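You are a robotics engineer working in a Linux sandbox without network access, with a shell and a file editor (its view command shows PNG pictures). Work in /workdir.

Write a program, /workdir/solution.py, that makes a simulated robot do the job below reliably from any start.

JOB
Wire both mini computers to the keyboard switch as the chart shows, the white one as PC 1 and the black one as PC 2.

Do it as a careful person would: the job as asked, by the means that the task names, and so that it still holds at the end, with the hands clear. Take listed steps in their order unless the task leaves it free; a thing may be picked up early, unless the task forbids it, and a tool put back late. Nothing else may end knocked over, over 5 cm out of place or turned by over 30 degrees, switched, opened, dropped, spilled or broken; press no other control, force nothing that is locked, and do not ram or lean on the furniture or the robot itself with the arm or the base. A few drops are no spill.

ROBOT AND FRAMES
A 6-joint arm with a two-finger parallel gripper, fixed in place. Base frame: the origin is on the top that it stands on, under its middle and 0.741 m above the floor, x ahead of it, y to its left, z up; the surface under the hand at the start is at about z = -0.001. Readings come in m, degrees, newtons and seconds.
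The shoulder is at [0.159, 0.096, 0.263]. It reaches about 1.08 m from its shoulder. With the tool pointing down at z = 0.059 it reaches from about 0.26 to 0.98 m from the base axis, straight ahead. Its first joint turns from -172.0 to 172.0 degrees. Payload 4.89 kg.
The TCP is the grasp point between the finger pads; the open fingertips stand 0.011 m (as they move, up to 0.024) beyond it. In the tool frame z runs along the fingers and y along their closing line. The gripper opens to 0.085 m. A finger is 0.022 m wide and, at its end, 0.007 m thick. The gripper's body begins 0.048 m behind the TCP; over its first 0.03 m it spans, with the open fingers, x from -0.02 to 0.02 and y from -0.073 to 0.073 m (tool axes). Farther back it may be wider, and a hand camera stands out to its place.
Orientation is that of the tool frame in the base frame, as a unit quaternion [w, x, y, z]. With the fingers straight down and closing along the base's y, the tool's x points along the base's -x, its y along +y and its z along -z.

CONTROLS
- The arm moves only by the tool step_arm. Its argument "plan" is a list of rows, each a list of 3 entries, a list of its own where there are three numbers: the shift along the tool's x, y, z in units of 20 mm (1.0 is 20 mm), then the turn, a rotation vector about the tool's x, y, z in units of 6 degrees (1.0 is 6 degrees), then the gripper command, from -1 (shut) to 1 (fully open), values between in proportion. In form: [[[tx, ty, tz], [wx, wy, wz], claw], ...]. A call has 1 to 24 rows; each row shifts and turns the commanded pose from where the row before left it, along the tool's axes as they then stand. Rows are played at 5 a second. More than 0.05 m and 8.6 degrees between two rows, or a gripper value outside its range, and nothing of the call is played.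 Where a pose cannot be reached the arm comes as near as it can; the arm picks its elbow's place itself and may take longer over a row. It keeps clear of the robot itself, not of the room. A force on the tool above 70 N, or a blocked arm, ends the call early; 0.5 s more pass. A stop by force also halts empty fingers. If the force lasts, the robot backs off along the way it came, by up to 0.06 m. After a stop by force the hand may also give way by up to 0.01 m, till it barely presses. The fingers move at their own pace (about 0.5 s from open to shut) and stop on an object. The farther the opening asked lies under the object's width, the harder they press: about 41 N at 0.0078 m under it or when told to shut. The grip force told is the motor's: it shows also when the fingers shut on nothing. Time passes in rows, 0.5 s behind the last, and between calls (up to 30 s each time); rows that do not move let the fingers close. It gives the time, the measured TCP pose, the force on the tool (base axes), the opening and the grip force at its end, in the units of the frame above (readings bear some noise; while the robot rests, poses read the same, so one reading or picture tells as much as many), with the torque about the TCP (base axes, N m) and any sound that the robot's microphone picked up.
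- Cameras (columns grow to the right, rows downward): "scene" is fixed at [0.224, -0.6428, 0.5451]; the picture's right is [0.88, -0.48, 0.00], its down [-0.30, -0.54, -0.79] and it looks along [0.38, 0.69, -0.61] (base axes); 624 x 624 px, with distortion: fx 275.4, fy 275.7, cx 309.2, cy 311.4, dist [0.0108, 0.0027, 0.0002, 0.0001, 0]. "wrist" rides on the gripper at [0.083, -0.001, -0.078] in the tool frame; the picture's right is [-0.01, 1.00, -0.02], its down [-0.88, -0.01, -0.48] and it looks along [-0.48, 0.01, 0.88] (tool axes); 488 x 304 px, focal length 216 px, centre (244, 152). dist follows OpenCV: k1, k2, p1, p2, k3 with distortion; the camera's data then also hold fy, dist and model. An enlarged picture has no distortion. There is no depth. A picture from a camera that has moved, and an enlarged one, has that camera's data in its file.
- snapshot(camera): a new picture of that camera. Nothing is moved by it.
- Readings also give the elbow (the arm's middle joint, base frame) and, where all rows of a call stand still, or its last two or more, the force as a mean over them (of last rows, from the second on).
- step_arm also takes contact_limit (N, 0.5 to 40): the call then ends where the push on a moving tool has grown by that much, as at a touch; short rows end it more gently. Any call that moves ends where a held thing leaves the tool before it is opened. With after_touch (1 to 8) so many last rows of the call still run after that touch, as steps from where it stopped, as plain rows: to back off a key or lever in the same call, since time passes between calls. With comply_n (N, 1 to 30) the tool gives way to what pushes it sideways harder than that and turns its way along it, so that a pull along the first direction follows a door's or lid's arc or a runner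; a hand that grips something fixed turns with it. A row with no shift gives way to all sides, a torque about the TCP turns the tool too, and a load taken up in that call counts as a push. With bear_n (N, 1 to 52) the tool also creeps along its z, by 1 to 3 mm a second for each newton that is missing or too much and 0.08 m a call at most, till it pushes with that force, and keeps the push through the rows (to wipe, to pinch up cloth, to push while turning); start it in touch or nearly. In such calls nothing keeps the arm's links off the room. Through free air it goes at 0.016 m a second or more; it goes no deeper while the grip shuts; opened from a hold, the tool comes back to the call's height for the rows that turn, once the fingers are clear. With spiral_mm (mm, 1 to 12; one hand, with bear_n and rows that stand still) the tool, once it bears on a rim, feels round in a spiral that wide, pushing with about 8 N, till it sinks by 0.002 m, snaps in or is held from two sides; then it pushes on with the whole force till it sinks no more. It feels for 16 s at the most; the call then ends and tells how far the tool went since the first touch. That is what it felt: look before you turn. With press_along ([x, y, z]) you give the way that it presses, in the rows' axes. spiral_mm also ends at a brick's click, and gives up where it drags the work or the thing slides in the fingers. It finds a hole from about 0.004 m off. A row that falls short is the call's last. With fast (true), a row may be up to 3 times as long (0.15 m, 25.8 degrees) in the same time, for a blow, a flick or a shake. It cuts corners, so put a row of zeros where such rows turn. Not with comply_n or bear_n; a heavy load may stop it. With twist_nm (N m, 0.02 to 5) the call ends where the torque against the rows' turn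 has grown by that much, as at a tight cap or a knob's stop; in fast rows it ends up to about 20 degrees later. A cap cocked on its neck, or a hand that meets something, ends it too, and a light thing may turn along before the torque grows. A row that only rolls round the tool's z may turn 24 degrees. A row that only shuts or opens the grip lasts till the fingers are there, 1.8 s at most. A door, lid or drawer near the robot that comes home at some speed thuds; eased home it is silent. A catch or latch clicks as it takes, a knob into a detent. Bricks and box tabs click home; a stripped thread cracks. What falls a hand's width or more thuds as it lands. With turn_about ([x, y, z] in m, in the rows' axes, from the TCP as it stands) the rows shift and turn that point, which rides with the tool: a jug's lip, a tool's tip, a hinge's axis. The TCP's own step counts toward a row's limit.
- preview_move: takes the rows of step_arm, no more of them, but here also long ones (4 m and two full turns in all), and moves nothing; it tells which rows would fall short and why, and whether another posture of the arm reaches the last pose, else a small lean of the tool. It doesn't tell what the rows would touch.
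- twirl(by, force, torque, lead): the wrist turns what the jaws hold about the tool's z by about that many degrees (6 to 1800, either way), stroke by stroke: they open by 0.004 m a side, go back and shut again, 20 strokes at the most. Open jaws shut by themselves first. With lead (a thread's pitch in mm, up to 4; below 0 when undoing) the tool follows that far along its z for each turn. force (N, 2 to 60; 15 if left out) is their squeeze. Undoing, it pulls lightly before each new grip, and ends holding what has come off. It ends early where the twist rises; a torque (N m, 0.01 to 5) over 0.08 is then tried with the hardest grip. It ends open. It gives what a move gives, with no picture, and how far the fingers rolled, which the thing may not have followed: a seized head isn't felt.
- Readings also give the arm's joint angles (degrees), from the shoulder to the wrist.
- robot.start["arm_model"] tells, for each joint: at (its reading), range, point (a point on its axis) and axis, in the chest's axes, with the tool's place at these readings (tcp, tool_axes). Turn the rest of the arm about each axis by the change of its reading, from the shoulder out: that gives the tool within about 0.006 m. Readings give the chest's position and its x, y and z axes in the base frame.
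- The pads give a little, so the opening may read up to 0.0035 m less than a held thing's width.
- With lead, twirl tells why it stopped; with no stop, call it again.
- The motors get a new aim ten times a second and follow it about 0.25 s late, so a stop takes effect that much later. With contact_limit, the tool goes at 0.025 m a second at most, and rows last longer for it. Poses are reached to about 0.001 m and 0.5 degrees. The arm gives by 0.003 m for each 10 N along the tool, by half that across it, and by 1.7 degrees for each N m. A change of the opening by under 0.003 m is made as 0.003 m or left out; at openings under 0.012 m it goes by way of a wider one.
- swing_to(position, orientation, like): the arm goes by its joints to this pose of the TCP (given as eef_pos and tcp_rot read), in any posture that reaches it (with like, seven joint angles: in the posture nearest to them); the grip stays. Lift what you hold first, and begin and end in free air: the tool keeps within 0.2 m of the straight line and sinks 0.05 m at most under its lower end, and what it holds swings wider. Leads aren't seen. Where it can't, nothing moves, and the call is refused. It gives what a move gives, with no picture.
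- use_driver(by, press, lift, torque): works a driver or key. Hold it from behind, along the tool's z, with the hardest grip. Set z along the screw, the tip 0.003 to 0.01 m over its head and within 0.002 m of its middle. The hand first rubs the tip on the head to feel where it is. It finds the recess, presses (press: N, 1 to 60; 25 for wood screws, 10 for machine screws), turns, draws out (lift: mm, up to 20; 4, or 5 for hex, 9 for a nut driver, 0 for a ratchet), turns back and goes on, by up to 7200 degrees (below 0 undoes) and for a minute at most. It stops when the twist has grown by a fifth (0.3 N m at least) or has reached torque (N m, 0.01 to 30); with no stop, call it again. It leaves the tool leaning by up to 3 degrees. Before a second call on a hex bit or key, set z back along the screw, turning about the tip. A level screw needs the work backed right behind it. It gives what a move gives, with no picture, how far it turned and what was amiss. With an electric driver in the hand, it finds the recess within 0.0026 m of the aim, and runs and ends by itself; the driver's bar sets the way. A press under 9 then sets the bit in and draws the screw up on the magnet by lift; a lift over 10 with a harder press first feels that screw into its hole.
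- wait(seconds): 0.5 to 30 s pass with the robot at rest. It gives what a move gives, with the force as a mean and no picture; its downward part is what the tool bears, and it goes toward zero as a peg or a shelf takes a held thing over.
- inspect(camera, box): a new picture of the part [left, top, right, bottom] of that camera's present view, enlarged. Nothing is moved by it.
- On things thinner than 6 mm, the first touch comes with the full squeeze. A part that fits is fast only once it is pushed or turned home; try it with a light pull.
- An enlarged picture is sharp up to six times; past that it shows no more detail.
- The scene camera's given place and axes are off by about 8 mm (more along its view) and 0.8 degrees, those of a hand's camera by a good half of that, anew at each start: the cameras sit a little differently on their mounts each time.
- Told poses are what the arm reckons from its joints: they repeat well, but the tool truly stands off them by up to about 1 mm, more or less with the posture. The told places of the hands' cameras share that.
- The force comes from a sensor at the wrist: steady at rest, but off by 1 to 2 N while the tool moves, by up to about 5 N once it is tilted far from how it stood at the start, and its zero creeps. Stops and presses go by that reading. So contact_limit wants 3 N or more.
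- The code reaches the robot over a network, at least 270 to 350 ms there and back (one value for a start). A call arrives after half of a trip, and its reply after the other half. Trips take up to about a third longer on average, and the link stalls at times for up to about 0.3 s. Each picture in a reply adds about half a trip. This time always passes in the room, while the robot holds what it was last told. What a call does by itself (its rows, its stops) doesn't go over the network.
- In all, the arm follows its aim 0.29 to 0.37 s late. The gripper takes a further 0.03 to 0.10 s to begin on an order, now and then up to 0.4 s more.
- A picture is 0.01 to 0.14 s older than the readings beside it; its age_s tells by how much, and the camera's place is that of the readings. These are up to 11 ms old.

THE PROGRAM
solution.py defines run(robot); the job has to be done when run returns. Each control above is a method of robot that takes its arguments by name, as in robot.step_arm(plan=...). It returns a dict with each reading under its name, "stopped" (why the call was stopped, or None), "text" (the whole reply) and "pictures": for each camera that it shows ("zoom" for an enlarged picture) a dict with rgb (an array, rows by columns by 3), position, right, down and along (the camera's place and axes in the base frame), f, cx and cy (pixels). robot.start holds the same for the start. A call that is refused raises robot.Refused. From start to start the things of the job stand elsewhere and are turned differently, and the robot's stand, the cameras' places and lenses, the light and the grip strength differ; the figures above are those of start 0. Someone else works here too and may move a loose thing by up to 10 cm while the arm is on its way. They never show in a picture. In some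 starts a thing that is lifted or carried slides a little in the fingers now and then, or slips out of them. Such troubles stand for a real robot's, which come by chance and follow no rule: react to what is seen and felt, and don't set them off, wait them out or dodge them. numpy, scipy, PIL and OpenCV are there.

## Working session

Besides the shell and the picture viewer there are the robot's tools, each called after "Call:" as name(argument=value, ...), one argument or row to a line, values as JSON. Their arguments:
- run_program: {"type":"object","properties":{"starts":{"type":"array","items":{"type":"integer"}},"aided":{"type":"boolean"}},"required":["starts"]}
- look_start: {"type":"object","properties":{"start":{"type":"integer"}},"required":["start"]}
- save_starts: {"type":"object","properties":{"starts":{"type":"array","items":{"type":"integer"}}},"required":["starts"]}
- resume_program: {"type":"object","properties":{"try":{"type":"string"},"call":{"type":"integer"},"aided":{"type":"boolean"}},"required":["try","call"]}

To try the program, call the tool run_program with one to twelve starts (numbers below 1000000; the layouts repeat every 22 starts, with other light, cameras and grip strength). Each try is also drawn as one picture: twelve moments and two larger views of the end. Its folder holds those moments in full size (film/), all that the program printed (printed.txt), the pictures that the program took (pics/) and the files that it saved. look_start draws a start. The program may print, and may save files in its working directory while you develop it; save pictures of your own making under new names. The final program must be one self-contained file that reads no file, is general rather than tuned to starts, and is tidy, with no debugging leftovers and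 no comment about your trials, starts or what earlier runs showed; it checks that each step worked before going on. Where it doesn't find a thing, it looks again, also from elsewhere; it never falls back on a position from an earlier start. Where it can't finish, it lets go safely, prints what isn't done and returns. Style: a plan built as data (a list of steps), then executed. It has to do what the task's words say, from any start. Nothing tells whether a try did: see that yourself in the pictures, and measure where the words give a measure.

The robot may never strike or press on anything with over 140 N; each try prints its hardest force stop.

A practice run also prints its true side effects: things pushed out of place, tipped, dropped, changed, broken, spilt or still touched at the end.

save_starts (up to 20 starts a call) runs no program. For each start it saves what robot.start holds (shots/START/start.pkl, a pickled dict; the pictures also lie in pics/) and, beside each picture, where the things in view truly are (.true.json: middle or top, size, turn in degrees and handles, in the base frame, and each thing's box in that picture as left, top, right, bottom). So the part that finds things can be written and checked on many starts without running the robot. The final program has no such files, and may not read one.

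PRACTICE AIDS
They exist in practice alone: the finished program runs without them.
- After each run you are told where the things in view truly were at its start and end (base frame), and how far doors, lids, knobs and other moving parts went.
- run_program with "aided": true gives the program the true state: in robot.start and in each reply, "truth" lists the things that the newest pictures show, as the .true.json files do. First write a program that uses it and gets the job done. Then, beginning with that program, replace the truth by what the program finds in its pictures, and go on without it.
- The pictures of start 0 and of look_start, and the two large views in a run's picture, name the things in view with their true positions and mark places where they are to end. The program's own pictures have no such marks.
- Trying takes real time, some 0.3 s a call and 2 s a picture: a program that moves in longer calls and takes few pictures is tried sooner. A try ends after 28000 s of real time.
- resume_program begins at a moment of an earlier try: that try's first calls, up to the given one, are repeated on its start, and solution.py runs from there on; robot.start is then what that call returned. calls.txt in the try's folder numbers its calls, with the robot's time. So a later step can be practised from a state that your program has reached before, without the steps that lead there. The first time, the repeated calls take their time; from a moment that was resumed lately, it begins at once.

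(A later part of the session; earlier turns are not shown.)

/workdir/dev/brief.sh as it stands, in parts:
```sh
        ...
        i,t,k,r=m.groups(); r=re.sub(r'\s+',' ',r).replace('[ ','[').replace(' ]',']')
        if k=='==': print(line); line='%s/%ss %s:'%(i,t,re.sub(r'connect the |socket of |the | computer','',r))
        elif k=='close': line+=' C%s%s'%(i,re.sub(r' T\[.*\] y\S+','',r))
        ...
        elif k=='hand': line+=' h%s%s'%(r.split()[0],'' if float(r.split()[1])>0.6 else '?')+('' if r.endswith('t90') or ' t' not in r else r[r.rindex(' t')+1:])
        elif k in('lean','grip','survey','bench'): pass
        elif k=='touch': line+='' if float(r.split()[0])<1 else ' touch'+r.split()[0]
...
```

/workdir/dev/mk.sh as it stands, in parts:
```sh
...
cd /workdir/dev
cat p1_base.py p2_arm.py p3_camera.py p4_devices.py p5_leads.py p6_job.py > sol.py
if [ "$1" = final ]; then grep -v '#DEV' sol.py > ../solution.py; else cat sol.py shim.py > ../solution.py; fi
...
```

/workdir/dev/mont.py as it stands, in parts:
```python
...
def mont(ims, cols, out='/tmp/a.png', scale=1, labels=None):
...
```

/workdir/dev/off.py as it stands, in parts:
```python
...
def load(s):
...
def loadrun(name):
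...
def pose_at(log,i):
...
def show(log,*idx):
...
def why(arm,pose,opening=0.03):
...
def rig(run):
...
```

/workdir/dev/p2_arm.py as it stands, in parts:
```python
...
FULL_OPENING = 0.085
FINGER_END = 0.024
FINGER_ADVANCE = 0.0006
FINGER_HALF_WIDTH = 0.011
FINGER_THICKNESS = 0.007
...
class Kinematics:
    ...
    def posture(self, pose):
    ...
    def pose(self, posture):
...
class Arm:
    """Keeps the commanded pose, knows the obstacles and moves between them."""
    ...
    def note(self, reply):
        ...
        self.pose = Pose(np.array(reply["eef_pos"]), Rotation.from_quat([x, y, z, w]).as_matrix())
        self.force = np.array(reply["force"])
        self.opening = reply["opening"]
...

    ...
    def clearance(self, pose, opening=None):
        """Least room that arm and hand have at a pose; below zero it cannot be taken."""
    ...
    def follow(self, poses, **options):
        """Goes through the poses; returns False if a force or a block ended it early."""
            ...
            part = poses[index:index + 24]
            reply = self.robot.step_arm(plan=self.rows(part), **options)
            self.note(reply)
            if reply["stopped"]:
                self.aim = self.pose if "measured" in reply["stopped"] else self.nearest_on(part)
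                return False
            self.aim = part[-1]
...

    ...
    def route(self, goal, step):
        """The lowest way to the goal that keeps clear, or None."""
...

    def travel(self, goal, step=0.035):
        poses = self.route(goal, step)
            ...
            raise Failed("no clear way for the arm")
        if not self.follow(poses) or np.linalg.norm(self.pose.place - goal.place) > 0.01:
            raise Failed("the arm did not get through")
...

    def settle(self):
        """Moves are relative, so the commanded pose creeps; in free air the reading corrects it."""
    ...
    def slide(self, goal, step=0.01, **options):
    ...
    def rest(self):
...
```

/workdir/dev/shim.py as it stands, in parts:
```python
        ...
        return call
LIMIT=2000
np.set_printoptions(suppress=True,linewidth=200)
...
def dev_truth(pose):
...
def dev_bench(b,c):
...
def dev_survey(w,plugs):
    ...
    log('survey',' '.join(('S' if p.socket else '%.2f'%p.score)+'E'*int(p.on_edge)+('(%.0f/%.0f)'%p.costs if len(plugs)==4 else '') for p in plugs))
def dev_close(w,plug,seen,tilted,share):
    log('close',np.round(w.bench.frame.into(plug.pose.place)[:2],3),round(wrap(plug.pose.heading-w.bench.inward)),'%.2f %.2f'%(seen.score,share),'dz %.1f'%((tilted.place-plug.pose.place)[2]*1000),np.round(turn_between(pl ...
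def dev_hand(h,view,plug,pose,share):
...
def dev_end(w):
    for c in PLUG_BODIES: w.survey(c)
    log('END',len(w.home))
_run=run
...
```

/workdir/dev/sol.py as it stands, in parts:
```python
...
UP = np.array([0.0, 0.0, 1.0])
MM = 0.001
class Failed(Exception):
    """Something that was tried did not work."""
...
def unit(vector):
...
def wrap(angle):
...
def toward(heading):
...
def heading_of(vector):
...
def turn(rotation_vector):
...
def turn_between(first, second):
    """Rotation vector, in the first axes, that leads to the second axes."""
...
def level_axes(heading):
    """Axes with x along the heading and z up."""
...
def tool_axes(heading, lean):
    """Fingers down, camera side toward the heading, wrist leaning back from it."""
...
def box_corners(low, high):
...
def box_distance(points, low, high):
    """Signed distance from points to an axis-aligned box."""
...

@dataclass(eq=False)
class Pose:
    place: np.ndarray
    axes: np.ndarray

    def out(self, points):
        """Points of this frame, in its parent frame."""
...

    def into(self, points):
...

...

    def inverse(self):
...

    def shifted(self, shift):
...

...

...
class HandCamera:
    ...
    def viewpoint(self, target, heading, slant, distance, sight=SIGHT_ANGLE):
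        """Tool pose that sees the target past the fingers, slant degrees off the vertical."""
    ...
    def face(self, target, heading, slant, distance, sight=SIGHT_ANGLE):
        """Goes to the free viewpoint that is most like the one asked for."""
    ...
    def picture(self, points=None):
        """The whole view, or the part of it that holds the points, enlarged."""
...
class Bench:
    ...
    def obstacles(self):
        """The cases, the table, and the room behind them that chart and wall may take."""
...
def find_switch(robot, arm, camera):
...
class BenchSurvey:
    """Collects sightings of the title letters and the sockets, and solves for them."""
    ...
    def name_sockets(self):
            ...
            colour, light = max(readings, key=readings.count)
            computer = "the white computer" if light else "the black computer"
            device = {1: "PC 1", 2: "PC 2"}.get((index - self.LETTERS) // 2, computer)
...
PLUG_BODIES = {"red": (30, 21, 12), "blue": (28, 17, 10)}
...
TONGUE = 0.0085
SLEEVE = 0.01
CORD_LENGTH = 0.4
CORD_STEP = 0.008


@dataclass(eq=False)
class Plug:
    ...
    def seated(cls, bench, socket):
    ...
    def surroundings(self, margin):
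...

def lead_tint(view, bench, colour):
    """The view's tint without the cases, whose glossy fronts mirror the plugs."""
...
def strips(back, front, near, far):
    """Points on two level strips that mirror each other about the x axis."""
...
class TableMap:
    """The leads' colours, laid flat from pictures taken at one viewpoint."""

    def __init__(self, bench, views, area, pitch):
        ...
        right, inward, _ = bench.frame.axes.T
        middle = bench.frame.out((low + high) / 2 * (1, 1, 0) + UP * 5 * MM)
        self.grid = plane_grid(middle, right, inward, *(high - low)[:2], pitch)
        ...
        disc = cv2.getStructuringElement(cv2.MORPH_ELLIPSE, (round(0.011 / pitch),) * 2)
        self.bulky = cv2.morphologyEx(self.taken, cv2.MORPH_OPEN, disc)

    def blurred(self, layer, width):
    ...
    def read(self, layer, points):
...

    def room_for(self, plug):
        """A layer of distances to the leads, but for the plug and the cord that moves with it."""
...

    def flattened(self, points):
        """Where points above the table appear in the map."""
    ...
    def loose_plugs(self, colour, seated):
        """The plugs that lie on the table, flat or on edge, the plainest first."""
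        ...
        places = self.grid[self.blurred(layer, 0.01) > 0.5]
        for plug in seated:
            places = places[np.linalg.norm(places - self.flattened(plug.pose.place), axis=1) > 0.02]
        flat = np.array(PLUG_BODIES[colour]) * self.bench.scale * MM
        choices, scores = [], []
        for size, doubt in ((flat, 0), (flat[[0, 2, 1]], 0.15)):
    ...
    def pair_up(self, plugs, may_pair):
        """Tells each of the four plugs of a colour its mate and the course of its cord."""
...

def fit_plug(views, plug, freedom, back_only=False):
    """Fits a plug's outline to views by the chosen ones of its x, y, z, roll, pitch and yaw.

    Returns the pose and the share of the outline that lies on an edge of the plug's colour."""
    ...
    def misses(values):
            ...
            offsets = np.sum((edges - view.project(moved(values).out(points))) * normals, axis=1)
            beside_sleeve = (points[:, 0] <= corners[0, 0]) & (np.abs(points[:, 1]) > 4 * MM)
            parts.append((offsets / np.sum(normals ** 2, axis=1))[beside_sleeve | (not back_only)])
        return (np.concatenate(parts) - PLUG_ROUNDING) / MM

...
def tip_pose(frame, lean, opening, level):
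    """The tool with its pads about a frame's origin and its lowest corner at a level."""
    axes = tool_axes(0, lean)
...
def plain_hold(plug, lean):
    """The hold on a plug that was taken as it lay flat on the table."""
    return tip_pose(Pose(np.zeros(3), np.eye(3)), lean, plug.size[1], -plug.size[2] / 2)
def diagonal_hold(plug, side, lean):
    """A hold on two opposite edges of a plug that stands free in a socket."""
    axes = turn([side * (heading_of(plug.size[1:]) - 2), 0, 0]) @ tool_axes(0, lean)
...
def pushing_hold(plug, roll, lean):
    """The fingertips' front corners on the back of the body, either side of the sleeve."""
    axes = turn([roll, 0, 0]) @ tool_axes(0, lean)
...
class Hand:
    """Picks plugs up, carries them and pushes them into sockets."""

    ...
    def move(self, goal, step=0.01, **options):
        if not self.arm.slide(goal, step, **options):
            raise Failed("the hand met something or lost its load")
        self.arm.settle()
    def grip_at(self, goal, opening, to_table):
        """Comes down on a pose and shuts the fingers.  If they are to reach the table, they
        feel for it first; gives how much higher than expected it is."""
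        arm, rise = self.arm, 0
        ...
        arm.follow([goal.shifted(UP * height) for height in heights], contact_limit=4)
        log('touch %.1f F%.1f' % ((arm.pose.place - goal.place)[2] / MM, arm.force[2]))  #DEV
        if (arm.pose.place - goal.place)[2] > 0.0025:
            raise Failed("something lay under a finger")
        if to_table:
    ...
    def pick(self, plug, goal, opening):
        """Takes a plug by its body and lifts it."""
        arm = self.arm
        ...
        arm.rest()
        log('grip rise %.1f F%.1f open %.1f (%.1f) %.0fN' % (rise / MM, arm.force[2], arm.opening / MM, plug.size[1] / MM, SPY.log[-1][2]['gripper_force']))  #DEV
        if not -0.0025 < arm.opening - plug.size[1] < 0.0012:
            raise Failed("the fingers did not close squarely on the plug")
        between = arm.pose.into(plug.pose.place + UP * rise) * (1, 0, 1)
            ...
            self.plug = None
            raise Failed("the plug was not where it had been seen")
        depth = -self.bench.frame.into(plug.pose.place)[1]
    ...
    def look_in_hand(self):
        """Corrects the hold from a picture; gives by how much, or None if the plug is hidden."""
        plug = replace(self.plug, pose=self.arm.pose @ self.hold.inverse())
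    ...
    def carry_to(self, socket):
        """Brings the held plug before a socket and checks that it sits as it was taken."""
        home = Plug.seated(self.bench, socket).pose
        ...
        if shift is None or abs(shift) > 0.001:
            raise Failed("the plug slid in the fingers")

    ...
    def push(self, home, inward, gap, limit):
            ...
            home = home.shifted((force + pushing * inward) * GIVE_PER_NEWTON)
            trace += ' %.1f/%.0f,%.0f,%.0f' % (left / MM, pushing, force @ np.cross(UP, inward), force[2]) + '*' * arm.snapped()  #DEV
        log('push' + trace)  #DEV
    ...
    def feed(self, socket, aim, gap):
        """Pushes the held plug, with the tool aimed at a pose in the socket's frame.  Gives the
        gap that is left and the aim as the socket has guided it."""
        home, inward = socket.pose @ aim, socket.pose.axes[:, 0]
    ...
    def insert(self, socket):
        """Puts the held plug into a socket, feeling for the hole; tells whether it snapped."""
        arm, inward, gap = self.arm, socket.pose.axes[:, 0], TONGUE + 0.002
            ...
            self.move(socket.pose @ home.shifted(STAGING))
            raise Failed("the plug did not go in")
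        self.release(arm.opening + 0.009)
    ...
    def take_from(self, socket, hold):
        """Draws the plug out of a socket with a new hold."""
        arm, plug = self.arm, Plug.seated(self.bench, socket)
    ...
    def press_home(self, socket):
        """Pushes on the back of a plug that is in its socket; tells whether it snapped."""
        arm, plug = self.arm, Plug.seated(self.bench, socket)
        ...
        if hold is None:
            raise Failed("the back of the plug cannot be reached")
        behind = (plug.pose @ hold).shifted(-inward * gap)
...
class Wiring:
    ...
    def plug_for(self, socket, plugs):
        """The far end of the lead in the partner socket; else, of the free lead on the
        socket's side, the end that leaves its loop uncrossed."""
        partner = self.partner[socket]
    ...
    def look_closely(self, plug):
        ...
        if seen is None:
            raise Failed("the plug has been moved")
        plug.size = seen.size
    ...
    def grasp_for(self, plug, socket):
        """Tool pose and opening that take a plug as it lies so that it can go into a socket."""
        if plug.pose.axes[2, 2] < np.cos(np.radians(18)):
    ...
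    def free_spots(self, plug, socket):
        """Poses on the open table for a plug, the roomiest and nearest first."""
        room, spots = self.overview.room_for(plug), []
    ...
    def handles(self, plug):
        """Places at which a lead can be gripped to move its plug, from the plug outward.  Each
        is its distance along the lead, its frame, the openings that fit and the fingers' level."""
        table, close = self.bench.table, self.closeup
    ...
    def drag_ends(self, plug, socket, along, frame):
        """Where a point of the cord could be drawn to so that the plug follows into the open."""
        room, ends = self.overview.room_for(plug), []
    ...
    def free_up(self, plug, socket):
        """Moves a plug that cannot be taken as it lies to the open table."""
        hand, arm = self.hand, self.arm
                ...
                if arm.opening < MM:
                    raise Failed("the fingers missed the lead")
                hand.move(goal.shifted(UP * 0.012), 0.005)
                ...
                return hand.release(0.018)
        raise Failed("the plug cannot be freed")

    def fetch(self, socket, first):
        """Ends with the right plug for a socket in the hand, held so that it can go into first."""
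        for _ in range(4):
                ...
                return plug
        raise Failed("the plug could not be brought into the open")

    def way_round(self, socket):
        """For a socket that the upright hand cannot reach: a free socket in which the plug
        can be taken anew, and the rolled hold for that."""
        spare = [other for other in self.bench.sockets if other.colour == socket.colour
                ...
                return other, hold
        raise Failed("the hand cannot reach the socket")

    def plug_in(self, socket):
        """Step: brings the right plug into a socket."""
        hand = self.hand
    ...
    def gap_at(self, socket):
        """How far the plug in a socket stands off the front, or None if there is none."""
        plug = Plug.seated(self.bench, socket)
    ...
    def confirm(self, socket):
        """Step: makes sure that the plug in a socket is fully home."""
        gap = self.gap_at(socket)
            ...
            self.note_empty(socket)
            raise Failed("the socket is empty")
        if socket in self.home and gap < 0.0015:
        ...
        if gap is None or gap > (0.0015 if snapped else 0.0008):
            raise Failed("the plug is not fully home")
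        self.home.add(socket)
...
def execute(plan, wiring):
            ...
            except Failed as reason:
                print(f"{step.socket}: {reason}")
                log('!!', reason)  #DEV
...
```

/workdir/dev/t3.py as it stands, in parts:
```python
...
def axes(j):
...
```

View /tmp/a.png

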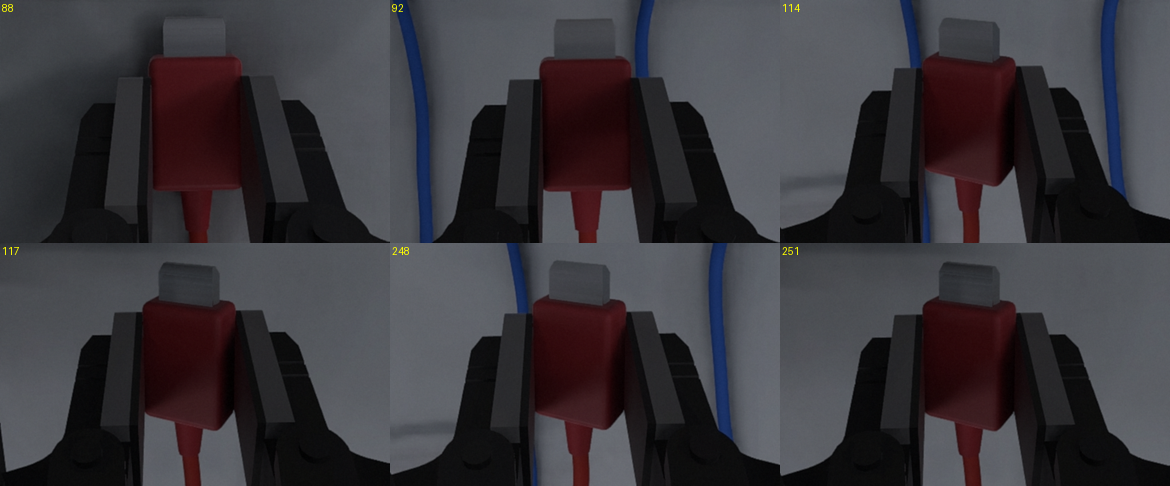

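```bash
cd /workdir/dev; cat >> off.py <<'E'
def tr(log,i0,i1,s,j=False):
    ref=pose_at(log,i0)
    for i in range(i0,i1):
        n,k,o=log[i]
        if 'force' not in o: continue
        p=pose_at(log,i); ax=s.pose.axes
        print(i,n[:4],len(k.get('plan',[])),o['time'],np.round(s.pose.into(p.place)*1000,1),np.round(ref.axes@turn_between(ref.axes,p.axes)@ax,1),np.round(np.array(o['force'])@ax,1),np.round(np.array(o['moment'])@ax,2),o['opening'],o['joint angles'] if j else '')
E
cat > q.py <<'E'
from off import *
b,log,V,arm,w=rig('015_start1')
tr(log,93,106,b.sockets[1],True)
print(why(arm,pose_at(log,98),0.016))
print(log[98][2]['text']); print({k:v for k,v in log[98][2].items() if k not in('text','truth')}.keys())
b,log,V,arm,w=rig('015_start8')
print(log[220][2]['text'])
E
python3 q.py | cut -c1-250
```

```text
93 step 9 137.7 [-35.1  -0.2  21.6] [0. 0. 0.] [-0.   0.6 -0.5] [-0.08 -0.03 -0.03] 0.0157 [-13.4, 5.4, 0.0, 156.4, 146.4, 80.8, 30.1]
94 step 1 139.0 [-30.4   0.   21.6] [0. 0. 0.] [ 0.2  0.5 -0.5] [-0.07 -0.03 -0.01] 0.0157 [-12.9, 5.1, 0.0, 156.8, 146.7, 80.7, 30.6]
95 wait 0 140.3 [-30.5   0.1  21.6] [ 0.  -0.1  0. ] [ 0.4  0.5 -0.7] [-0.07 -0.03 -0.01] 0.0157 [-12.9, 5.1, 0.0, 156.8, 146.7, 80.7, 30.5]
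96 step 4 142.2 [-28.6   0.2  22.2] [ 0.  -0.1  0. ] [-1.2  0.9  9.5] [-0.02 -0.18  0.02] 0.0157 [-12.7, 4.8, 0.0, 157.0, 146.6, 80.5, 30.8]
97 step 4 144.3 [-26.9   0.   23.4] [ 0.1  0.1 -0.2] [ 1.6  3.9 -2.4] [-0.25  0.13 -0.05] 0.0157 [-12.4, 4.4, 0.0, 157.1, 146.4, 80.6, 31.3]
98 step 4 146.7 [-24.2   0.3  25.5] [ 0.4 -0.8 -0.2] [-2.3  6.9 39.1] [ 0.13 -1.06  0.07] 0.0157 [-12.4, 3.8, 0.0, 156.7, 144.6, 80.3, 31.3]
99 step 5 148.7 [-23.4   0.7  27.6] [ 0.3 -0.8 -0.4] [-4.9 -1.8  8.5] [-0.06 -0.35 -0.11] 0.0157 [-12.5, 3.0, 0.0, 156.8, 143.9, 80.2, 31.3]
100 step 4 150.6 [-23.2   0.6  27.8] [ 0.3 -0.4 -0.3] [-9.6 -0.8  4.5] [ 0.08 -0.16 -0.07] 0.0157 [-12.2, 2.8, 0.0, 157.0, 144.3, 80.4, 31.5]
101 step 4 152.5 [-23.    0.6  28. ] [ 0.2  0.2 -0.2] [-14.4  -0.4   2.4] [0.09 0.18 0.  ] 0.0157 [-11.9, 2.6, 0.0, 157.2, 144.8, 80.6, 31.9]
102 step 4 154.3 [-22.6   0.5  28.2] [ 0.4  0.7 -0.3] [-21.4   0.7   2.7] [-0.06  0.33 -0.12] 0.0157 [-11.5, 2.4, 0.0, 157.4, 145.4, 80.8, 32.3]
103 step 4 156.2 [-22.2   0.5  28.3] [ 0.4  1.  -0.2] [-26.4   1.8  -2.4] [-0.12  0.49 -0.05] 0.0157 [-11.3, 2.3, 0.0, 157.5, 145.7, 80.9, 32.6]
104 step 4 158.0 [-23.2   0.5  27.3] [ 0.2 -1.1 -0.3] [-0.5 -2.3  7.7] [-0.08 -0.45 -0.1 ] 0.0157 [-12.5, 3.1, 0.0, 156.7, 143.7, 80.1, 31.1]
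105 step 1 159.9 [-23.1   0.6  27.2] [ 0.3 -1.3 -0.4] [-0.1  0.8 -0.2] [-0.09 -0.04 -0.04] 0.0253 [-12.7, 3.2, 0.0, 156.7, 143.6, 80.0, 31.1]
(array([-12.33,   0.16,   0.05, -15.92,   9.72,  31.34]), ('0', 48, 61), np.float64(8.4), np.float64(8.4))
time: 146.7
eef_pos: [0.2823, 0.1301, 0.0608]
tcp_rot: [-0.15, 0.378, 0.912, 0.06]
force: [-3.3, -6.5, 39.1]
mean force: [3.65, -2.42, 6.46]
moment: [0.66, 0.84, 0.07]
opening: 0.0157
gripper_force: 89.6
joint angles: [-12.4, 3.8, 0.0, 156.7, 144.6, 80.3, 31.3]
elbow: [0.089, 0.0011, 0.687]
joints allow a turn about the tool's z of: [140.0, -200.0]
chest position: [-0.0, -0.0, 0.2631]
chest axes: [[1.0, 0.0, 0.0003], [0.0, 1.0, 0.0], [-0.0003, 0.0, 1.0]]
dict_keys(['stopped', 'time', 'eef_pos', 'tcp_rot', 'force', 'mean force', 'moment', 'opening', 'gripper_force', 'joint angles', 'elbow', "joints allow a turn about the tool's z of", 'chest position', 'chest axes', 'pictures'])
time: 337.7
eef_pos: [0.2122, 0.1756, 0.053]
tcp_rot: [-0.203, 0.058, 0.977, 0.01]
force: [4.2, -0.3, -18.5]
mean force: [4.93, -1.4, -2.29]
moment: [-0.12, -0.59, 0.04]
opening: 0.0207
gripper_force: 59.0
joint angles: [6.9, 6.4, 0.0, 154.8, 138.5, 84.8, 12.7]
elbow: [0.1058, 0.0132, 0.685]
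joints allow a turn about the tool's z of: [160.0, -180.0]
chest position: [-0.0001, 0.0002, 0.263]
chest axes: [[1.0, 0.0, -0.0001], [0.0, 1.0, -0.0001], [0.0001, 0.0001, 1.0]]
```

```bash
cd /workdir/dev; cat > q.py <<'E'
from off import *
rows=[]
for run in ('015_start0','015_start1','015_start2','015_start8','014_start0','014_start1'):
    b,log,V,arm,w=rig(run)
    for i,(n,k,o) in enumerate(log):
        if 'mean force' in o:
            p=arm.model.posture(pose_at(log,i)); d=np.linalg.norm(np.subtract(o['force'],o['mean force']))
            rows.append((o['joint angles'][3],p[1],d))
            if d>4: print(run,i,n,o['joint angles'][3],round(p[1],3),o['force'],o['mean force'])
rows=np.array(rows)
for lo,hi in ((0,120),(120,140),(140,146),(146,150),(150,152),(152,154),(154,156),(156,160)):
    r=rows[(rows[:,0]>=lo)&(rows[:,0]<hi)]
    if len(r): print(lo,hi,len(r),np.round(r[:,1].mean(),3),np.round(np.percentile(r[:,2],[50,90,100]),1))
b,log,V,arm,w=rig('015_start1')
print([log[i][2]['mean force'] for i in range(95,104)])
for s in range(10):
    b,views,_,log=load(s)
    class R: start=log[0][2]
    arm=Arm(R); arm.obstacles.update(b.obstacles()); h=Hand(arm,None,b)
    for so in b.sockets[:2]:
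        P=Plug.seated(b,so)
        print(s,so.colour,' '.join('%d:%.0f%s'%(l,1000*arm.model.posture(P.pose@plain_hold(P,l))[1],'+' if h.reaches_socket(so,plain_hold(P,l)) else '-') for l in LEANS))
E
python3 q.py | cut -c1-250
```

```text
015_start0 259 step_arm 151.2 0.202 [-1.0, -7.1, 7.1] [-1.46, -8.5, 2.83]
015_start0 339 step_arm 158.0 0.149 [0.7, -9.8, -10.8] [-0.94, -9.82, -0.47]
015_start0 340 step_arm 158.2 0.147 [-3.3, -7.6, 15.8] [-0.93, -9.08, 0.54]
015_start0 533 step_arm 145.2 0.242 [5.5, -5.7, -7.4] [1.36, -4.33, 0.53]
015_start0 534 step_arm 145.3 0.242 [-5.3, -3.8, 14.8] [-0.24, -6.34, -0.9]
015_start0 535 step_arm 145.5 0.24 [-0.2, -7.9, 4.5] [0.84, -8.02, -3.14]
015_start1 96 step_arm 157.0 0.159 [0.2, -1.5, 9.5] [0.81, -1.14, 4.03]
015_start1 97 step_arm 157.1 0.157 [-3.9, -1.6, -2.4] [1.86, -1.54, 0.54]
015_start1 98 step_arm 156.7 0.159 [-3.3, -6.5, 39.1] [3.65, -2.42, 6.46]
015_start1 279 step_arm 139.0 0.285 [-1.7, -3.4, 5.7] [0.55, -1.91, -0.47]
015_start1 280 step_arm 138.9 0.285 [7.0, 1.5, -16.4] [1.25, -3.48, 0.62]
015_start1 281 step_arm 139.1 0.283 [-5.5, -14.2, 37.7] [3.16, -5.08, 1.25]
015_start1 418 step_arm 156.8 0.16 [3.3, -17.3, 72.8] [2.55, -4.76, 1.41]
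015_start2 247 step_arm 157.3 0.155 [-2.2, -7.4, 6.1] [-0.49, -7.31, -1.39]
015_start2 248 step_arm 157.5 0.153 [-0.9, -9.2, 3.0] [-0.38, -9.13, -2.43]
015_start2 249 step_arm 157.6 0.152 [-2.4, -8.8, 7.2] [-1.18, -9.37, -1.97]
015_start8 219 step_arm 154.3 0.176 [1.9, 1.4, -12.2] [4.11, 0.76, -0.57]
015_start8 220 step_arm 154.8 0.174 [4.2, -0.3, -18.5] [4.93, -1.4, -2.29]
015_start8 368 step_arm 155.5 0.17 [-1.7, -1.0, -13.1] [1.38, -0.93, 0.24]
015_start8 369 step_arm 155.9 0.168 [2.6, -3.1, 7.2] [4.74, -0.75, -0.13]
014_start0 158 step_arm 149.2 0.216 [-3.7, -3.4, -13.3] [-1.9, -4.52, -4.89]
014_start1 97 step_arm 156.8 0.159 [-0.4, -2.3, 2.8] [-0.47, -1.68, -3.67]
014_start1 98 step_arm 156.8 0.159 [4.5, -3.5, 6.2] [0.18, -3.23, -1.9]
014_start1 99 step_arm 156.8 0.158 [0.3, -6.5, 17.3] [1.46, -5.15, 6.2]
0 120 653 0.512 [0.2 0.4 2.6]
120 140 515 0.331 [ 0.3  0.6 38.6]
140 146 84 0.249 [ 0.3  0.7 16.7]
146 150 48 0.215 [0.3 0.7 8.7]
150 152 73 0.2 [0.3 0.9 4.5]
152 154 26 0.183 [0.3 0.6 3.3]
154 156 20 0.172 [ 0.4 12.  16.3]
156 160 67 0.157 [ 0.5  8.3 72.5]
[[-0.45, -0.06, -0.41], [0.81, -1.14, 4.03], [1.86, -1.54, 0.54], [3.65, -2.42, 6.46], [4.51, -2.05, 8.7], [6.52, -6.16, 5.22], [9.98, -10.33, 3.9], [14.21, -15.24, 2.02], [17.02, -19.59, 0.79]]
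0 red 12:63- 18:90- 24:117- 28:135- 32:154- 36:172- 40:190- 45:212- 50:233-
0 blue 12:105- 18:127- 24:150+ 28:166+ 32:183+ 36:199+ 40:216+ 45:236+ 50:256+
1 red 12:92- 18:111- 24:132- 28:146- 32:162+ 36:177+ 40:193+ 45:213+ 50:232+
1 blue 12:139- 18:154- 24:172+ 28:184+ 32:198+ 36:212+ 40:226+ 45:244+ 50:262+
2 red 12:54- 18:74- 24:96- 28:112- 32:129- 36:145- 40:162+ 45:182+ 50:202+
2 blue 12:105- 18:120- 24:139- 28:152+ 32:166+ 36:180+ 40:195+ 45:214+ 50:232+
3 red 12:111- 18:125- 24:142- 28:155+ 32:168+ 36:182+ 40:197+ 45:215+ 50:233+
3 blue 12:159- 18:170+ 24:185+ 28:196+ 32:207+ 36:220+ 40:232+ 45:249+ 50:266+
4 red 12:72- 18:96- 24:122- 28:139- 32:157+ 36:174+ 40:192+ 45:213+ 50:234+
4 blue 12:116- 18:136- 24:158+ 28:173+ 32:189+ 36:204+ 40:220+ 45:240+ 50:259+
5 red 12:54- 18:67- 24:84- 28:96- 32:110- 36:124- 40:139- 45:158+ 50:176+
5 blue 12:111- 18:120- 24:133- 28:143- 32:154+ 36:166+ 40:179+ 45:196+ 50:212+
6 red 12:69- 18:78- 24:91- 28:102- 32:114- 36:126- 40:140- 45:157+ 50:175+
6 blue 12:125- 18:132- 24:142- 28:150- 32:160+ 36:171+ 40:182+ 45:197+ 50:213+
7 red 12:109- 18:126- 24:145- 28:159+ 32:174+ 36:189+ 40:204+ 45:223+ 50:242+
7 blue 12:157+ 18:171+ 24:187+ 28:199+ 32:212+ 36:225+ 40:239+ 45:256+ 50:274+
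8 red 12:124- 18:147- 24:172+ 28:189+ 32:206+ 36:223+ 40:240+ 45:261+ 50:282+
8 blue 12:165+ 18:185+ 24:207+ 28:222+ 32:237+ 36:253+ 40:269+ 45:288+ 50:308+
9 red 12:150- 18:163+ 24:179+ 28:191+ 32:203+ 36:217+ 40:230+ 45:247+ 50:265+
9 blue 12:197- 18:208+ 24:222+ 28:232+ 32:243+ 36:255+ 40:267+ 45:283+ 50:299+
```

```bash
cd /workdir/dev; cat > q.py <<'E'
from off import *
b,log,V=loadrun('015_start1')
ims=[V(i).rgb for i in (296,299,302,213,217,220,234,238,241)]
show(log,225,226,227)
b,log,V=loadrun('015_start2')
ims+=[V(i).rgb for i in (155,158,161)]
mont(ims,3,scale=0.75,labels=range(12))
for s in range(10):
    b,views,ts,log=load(s)
    print(s,' '.join('%s(%.2f,%.2f)'%(t['name'][0],*b.frame.into(t['centre'])[:2]) for t in sorted(ts,key=lambda t:b.frame.into(t['centre'])[0])))
E
python3 q.py | cut -c1-250; grep -A1 -E "^\[(302|319) " ../runs/015_start1/out.txt | grep lean
```

```text
225 step_arm 1 {} [None, 363.6, [0.4124, 0.058, 0.0247], [-0.9, -0.5, 3.5], 0.0029, 89.7, None]
226 step_arm 3 {} [None, 365.2, [0.4122, 0.0582, 0.0346], [0.1, -0.8, 0.2], 0.0029, 89.8, None]
227 step_arm 21 {'contact_limit': 7} ["stopped in row 21: the force on the tool changed by as much as was asked; the commanded pose now lies on the row's line, as far along as the tool got", 370.5, [0.4354, 0.1508, 0.0356], [-4.4, -0.9, 0.8], 0.0029,
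0 r(-0.19,-0.08) r(-0.15,-0.18) b(-0.13,-0.03) b(-0.04,-0.03) r(0.04,-0.03) b(0.13,-0.09) r(0.13,-0.03) b(0.27,-0.11)
1 r(-0.23,-0.11) r(-0.16,-0.09) b(-0.12,-0.02) b(-0.08,-0.04) r(0.09,-0.12) r(0.12,-0.09) b(0.25,-0.04) b(0.33,-0.14)
2 r(-0.28,-0.16) r(-0.21,-0.18) b(-0.05,-0.05) b(-0.01,-0.08) r(0.04,-0.10) r(0.12,-0.01) b(0.20,-0.05) b(0.33,-0.01)
3 r(-0.29,-0.11) r(-0.15,-0.08) b(-0.10,-0.11) b(0.01,-0.12) r(0.10,-0.09) r(0.13,-0.04) b(0.25,-0.07) b(0.32,-0.01)
4 r(-0.21,-0.18) r(-0.14,-0.22) b(-0.13,-0.05) b(-0.08,-0.06) r(0.03,-0.09) r(0.06,-0.06) b(0.21,-0.03) b(0.30,-0.02)
5 r(-0.27,-0.08) r(-0.20,-0.07) b(-0.08,-0.08) b(0.00,-0.08) r(0.10,-0.04) b(0.14,-0.07) r(0.16,-0.02) b(0.28,-0.08)
6 r(-0.24,-0.09) r(-0.13,-0.04) b(-0.10,-0.12) b(-0.03,-0.10) r(0.08,-0.08) r(0.09,-0.11) b(0.23,-0.03) b(0.28,-0.02)
7 r(-0.27,-0.17) r(-0.19,-0.10) b(-0.11,0.00) b(-0.01,-0.05) r(0.09,-0.08) r(0.12,-0.01) b(0.22,-0.12) b(0.30,-0.10)
8 r(-0.31,-0.10) r(-0.23,-0.15) b(-0.09,-0.13) b(-0.08,-0.06) r(0.05,-0.06) r(0.10,-0.03) b(0.20,-0.11) b(0.26,-0.11)
9 r(-0.30,-0.07) r(-0.23,-0.02) b(-0.11,-0.10) b(-0.09,-0.18) r(0.05,-0.09) r(0.14,-0.05) b(0.24,-0.04) b(0.29,-0.02)
[302 502] lean 12 gap 2.5
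[319 533] lean 12 gap 6.0
```

View /tmp/a.png

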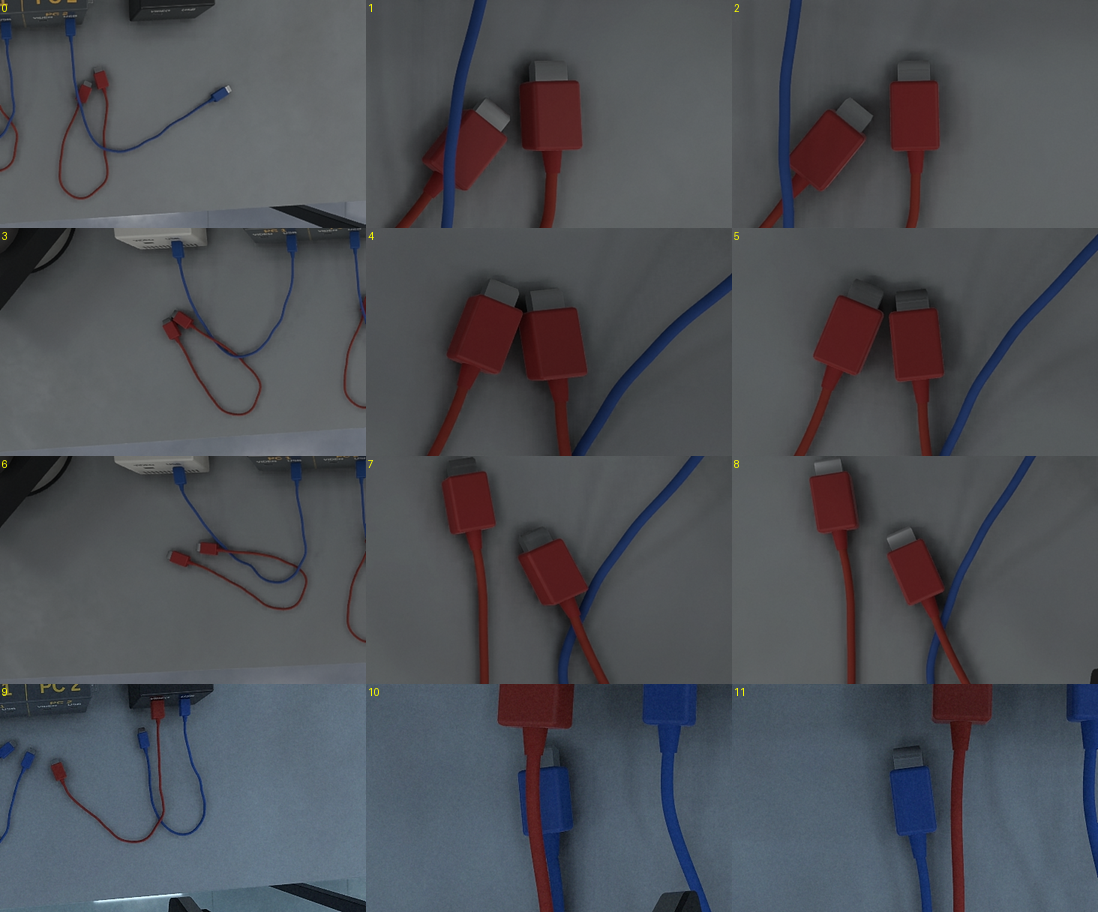

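```bash
cd /workdir/dev && cp p6_job.py p6_old.py.bak && cat > ed.py <<'E'
def sub(f,a,b):
    s=open(f).read(); assert s.count(a)==1,(f,a[:60],s.count(a)); open(f,'w').write(s.replace(a,b))
def between(f,a,b,new):
    s=open(f).read(); i=s.index(a); j=s.index(b,i+1) if b else len(s); open(f,'w').write(s[:i]+new+s[j:])
E
cat > p6_job.py <<'E'
# -------------------------------------------------------------------- hand
# A hold is the tool's pose in the frame of the plug that it takes.  A gap is
# how far a plug stands off its place in the socket.

LEANS = (12, 18, 24, 28, 32, 36, 40, 45, 50)
LEAST_ROOM = 0.003
EASY_WRIST_DISTANCE = 0.17
ABOVE_CORDS = 0.055
CORD_REACH = 0.22
STAGING = (-0.07, 0, 0.02)
AIM_OFFSETS = ((0, 0), (0, -1.5), (0, 1.5), (1.8, 0), (-1.8, 0))
AIM_TWISTS = ((0, -3, 0), (0, 3, 0), (3.5, 0, 0), (-3.5, 0, 0))
IN_MOUTH = 0.0061
ENTERED = 0.0042
STIFFNESS = 3000
GIVE_PER_NEWTON = 0.045 * MM
SNAG_FORCE = 8
PROBING_FORCE = 15
GRIPPED_FORCE = 24
HOME_FORCE = 55


def tip_pose(frame, lean, opening, level):
    """The tool with its pads about a frame's origin and its lowest corner at a level."""
    axes = tool_axes(0, lean)
    pose = frame @ Pose((0.008 * axes[0, 2] - MM, 0, 0) - axes[:, 2] * FINGER_END, axes)
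    half = np.array([FINGER_HALF_WIDTH, opening / 2 + FINGER_THICKNESS, 0])
    return pose.shifted(UP * (level - pose.out(box_corners(-half, half) + UP * FINGER_END)[:, 2].min()))


def plain_hold(plug, lean):
    """The hold on a plug that was taken as it lay flat on the table."""
    return tip_pose(Pose(), lean, plug.size[1], -plug.size[2] / 2)


def diagonal_hold(plug, side, lean):
    """A hold on two opposite edges of a plug that stands free in a socket."""
    axes = turn([side * (heading_of(plug.size[1:]) - 2), 0, 0]) @ tool_axes(0, lean)
    return Pose(-axes[:, 2] * (FINGER_END - 0.008), axes)


def pushing_hold(plug, roll, lean):
    """The fingertips' front corners on the back of the body, either side of the sleeve."""
    axes = turn([roll, 0, 0]) @ tool_axes(0, lean)
    back = (-plug.size[0] / 2, 0, -0.5 * MM)
    return Pose(back - axes @ (FINGER_HALF_WIDTH, 0, FINGER_END), axes)


class Hand:
    """Picks plugs up, carries them and pushes them into sockets."""

    def __init__(self, arm, camera, bench):
        self.arm, self.camera, self.bench = arm, camera, bench
        self.plug = None
        self.hold = None
        self.held_width = None
        self.free_force = None

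    def reaches(self, pose, opening, approach=UP * ABOVE_CORDS):
        return all(self.arm.clearance(pose.shifted(approach * part), opening) > LEAST_ROOM
                   for part in (0, 0.5, 1))

    def reaches_socket(self, socket, hold):
        home = Plug.seated(self.bench, socket)
        return all(self.reaches(home.pose @ hold, home.size[1] + 0.009, home.pose.axes @ approach)
                   for approach in (STAGING, (-0.015, 0, 0), (-0.01, 0, 0.025)))

    def leans_for(self, socket):
        """The leans of the hand, upright ones first unless they fold the arm tightly."""
        home = Plug.seated(self.bench, socket)

        def strain(lean):
            distance = self.arm.model.posture(home.pose @ plain_hold(home, lean))[1]
            return lean + 500 * max(EASY_WRIST_DISTANCE - distance, 0)

        return sorted(LEANS, key=strain)

    def holds_for(self, socket):
        """The plain holds with which a plug can go into a socket."""
        holds = (plain_hold(Plug.seated(self.bench, socket), lean) for lean in LEANS)
        return [hold for hold in holds if self.reaches_socket(socket, hold)]

    def move(self, goal, step=0.01, **options):
        if not self.arm.slide(goal, step, **options):
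            raise Failed("the hand met something or lost its load")
        self.arm.settle()

    def grip_at(self, goal, opening, to_table):
        """Comes down on a pose and shuts the fingers.  If they are to reach the table, they
        feel for it first; gives how much higher than expected it is."""
        arm, rise = self.arm, 0
        arm.grip(opening)
        arm.travel(goal.shifted(UP * ABOVE_CORDS))
        heights = np.append(np.linspace(ABOVE_CORDS, 0.003, 11)[1:],
                            np.arange(2, -4 if to_table else -0.1, -0.5) * MM)
        arm.follow([goal.shifted(UP * height) for height in heights], contact_limit=4)
        log('touch %.1f F%.1f' % ((arm.pose.place - goal.place)[2] / MM, arm.force[2]))  #DEV
        if (arm.pose.place - goal.place)[2] > 0.0025:
            raise Failed("something lay under a finger")
        if to_table:
            rise = (arm.pose.place - goal.place)[2] + FINGER_ADVANCE
            arm.slide(goal.shifted(UP * (rise + 0.7 * MM)))
        arm.grip(0)
        arm.rest()
        return rise

    def pick(self, plug, goal, opening):
        """Takes a plug by its body and lifts it."""
        arm = self.arm
        rise = self.grip_at(goal, opening, to_table=True)
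        log('grip rise %.1f F%.1f open %.1f (%.1f) %.0fN' % (rise / MM, arm.force[2], arm.opening / MM, plug.size[1] / MM, SPY.log[-1][2]['gripper_force']))  #DEV
        if not -0.0025 < arm.opening - plug.size[1] < 0.0012:
            raise Failed("the fingers did not close squarely on the plug")
        between = arm.pose.into(plug.pose.place + UP * rise) * (1, 0, 1)
        self.hold = Pose(between, goal.axes.T @ plug.pose.axes).inverse()
        self.plug, self.held_width = plug, arm.opening
        if abs(self.look_in_hand() or 0) > 0.003:
            self.plug = None
            raise Failed("the plug was not where it had been seen")
        depth = -self.bench.frame.into(plug.pose.place)[1]
        away = -toward(self.bench.inward) * np.clip(0.05 - depth, 0, 0.015)
        self.move(arm.aim.shifted(UP * ABOVE_CORDS + away), contact_limit=SNAG_FORCE)

    def look_in_hand(self):
        """Corrects the hold from a picture; gives by how much, or None if the plug is hidden."""
        plug = replace(self.plug, pose=self.arm.pose @ self.hold.inverse())
        view = self.camera.picture(plug.surroundings(0.012))
        pose, share = fit_plug([view], plug, (0,), beside_sleeve)
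        dev_hand(self, view, plug, pose, share)  #DEV
        if share < 0.6:
            return None
        self.hold = pose.inverse() @ self.arm.pose
        return plug.pose.into(pose.place)[0]

    def carry_to(self, socket):
        """Brings the held plug before a socket and checks that it sits as it was taken."""
        home = Plug.seated(self.bench, socket).pose
        self.arm.travel(home @ self.hold.shifted(STAGING), 0.02, contact_limit=SNAG_FORCE)
        self.arm.rest()
        shift = self.look_in_hand()
        if shift is None or abs(shift) > 0.001:
            raise Failed("the plug slid in the fingers")

    def tare(self):
        self.arm.rest()
        self.arm.heard.clear()
        self.free_force = self.arm.force

    def push(self, home, inward, gap, limit):
        """Pushes toward a pose from a gap before it, giving way sideways: lightly while the
        plug finds the hole and once it has snapped, else up to the limit.  Then eases off,
        and returns the gap that is left."""
        arm, left, missing = self.arm, gap, PROBING_FORCE
        trace = ''  #DEV
        while missing > 1 and left > -0.004 and gap > -0.03:
            gap -= np.clip(missing / STIFFNESS, 0.001, 0.004)
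            goal = home.shifted(-inward * gap)
            if not arm.follow(arm.line(arm.aim, goal, 0.0012) + [goal] * 3):
                break
            force = arm.force - self.free_force
            pushing, left = -force @ inward, (home.place - arm.pose.place) @ inward
            home = home.shifted((force + pushing * inward) * GIVE_PER_NEWTON)
            missing = (PROBING_FORCE if arm.snapped() or (self.plug and left > ENTERED) else limit) - pushing
            trace += ' %.1f/%.0f,%.0f,%.0f' % (left / MM, pushing, force @ np.cross(UP, inward), force[2]) + '*' * arm.snapped()  #DEV
        log('push' + trace)  #DEV
        arm.slide(home.shifted(-inward * (left + MM)), 0.003)
        return left

    def feed(self, socket, aim, gap):
        """Pushes the held plug, with the tool aimed at a pose in the socket's frame.  Gives the
        gap that is left and the aim as the socket has guided it."""
        inward = socket.pose.axes[:, 0]
        left = self.push(socket.pose @ aim, inward, gap, GRIPPED_FORCE)
        log('at', np.round(Plug.seated(self.bench, socket).pose.into((self.arm.pose @ self.hold.inverse()).place) / MM, 1))  #DEV
        return left, socket.pose.inverse() @ self.arm.aim.shifted(inward * (left + MM))

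    def insert(self, socket):
        """Puts the held plug into a socket, feeling for the hole; tells whether it snapped."""
        arm = self.arm
        self.carry_to(socket)
        home = socket.pose.inverse() @ Plug.seated(self.bench, socket).pose @ self.hold
        left = gap = TONGUE + 0.002
        for offset in AIM_OFFSETS:
            aim = home.shifted(np.array((0, *offset)) * MM)
            for before in (gap + 0.005, gap):
                self.move(socket.pose @ aim.shifted((-before, 0, 0)), 0.007)
            self.tare()
            if abs(arm.opening - self.held_width) > 0.5 * MM:
                break
            left, aim = self.feed(socket, aim, gap)
            if left < IN_MOUTH:
                break
        for twist in AIM_TWISTS:
            if ENTERED < left < IN_MOUTH:
                twisted = Pose(axes=turn(twist)) @ aim
                arm.slide(socket.pose @ twisted.shifted((-left - MM, 0, 0)))
                left, _ = self.feed(socket, twisted, left + MM)
        if left > ENTERED:
            self.move(arm.aim.shifted(socket.pose.axes @ (-0.01, 0, 0)), 0.002)
            self.move(socket.pose @ home.shifted(STAGING))
            raise Failed("the plug did not go in")
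        self.release(arm.opening + 0.009)
        return arm.snapped()

    def release(self, opening):
        """Opens the fingers a little and takes them out of the cords' reach.  If a cord is felt
        to hang in them, they open wide and turn to shed it."""
        arm = self.arm
        arm.grip(opening)
        self.plug = None
        arm.slide(arm.aim.shifted(unit(UP - arm.aim.axes[:, 2]) * 0.03), 0.008)
        top = arm.aim.shifted(UP * max(self.bench.table + CORD_REACH - arm.aim.place[2], 0))
        for swing in (0, 30, -30, 60, -60):
            if arm.slide(top, 0.02, contact_limit=5):
                return
            log('snag', arm.force, arm.pose.place)  #DEV
            slack = arm.aim.shifted(-UP * 0.015)
            arm.slide(slack)
            turned = Pose(slack.place, level_axes(swing) @ top.axes)
            if arm.clearance(turned, FULL_OPENING) > LEAST_ROOM:
                arm.grip(FULL_OPENING)
                arm.slide(turned, contact_limit=SNAG_FORCE)

    def take_from(self, socket, hold):
        """Draws the plug out of a socket with a new hold."""
        arm, plug = self.arm, Plug.seated(self.bench, socket)
        goal = plug.pose @ hold
        arm.grip(plug.size[1] + 0.014)
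        arm.travel(goal.shifted(-goal.axes[:, 2] * 0.03))
        self.move(goal, 0.005, contact_limit=SNAG_FORCE)
        arm.grip(0)
        self.plug, self.hold = plug, plug.pose.inverse() @ arm.pose
        self.move(goal.shifted(plug.pose.axes @ (-0.022, 0, 0)), 0.0015)
        self.held_width = arm.opening
        self.move(goal.shifted(plug.pose.axes @ STAGING))
        arm.rest()
        self.look_in_hand()

    def press_home(self, socket):
        """Pushes on the back of a plug that is in its socket; tells whether it snapped."""
        arm, plug = self.arm, Plug.seated(self.bench, socket)
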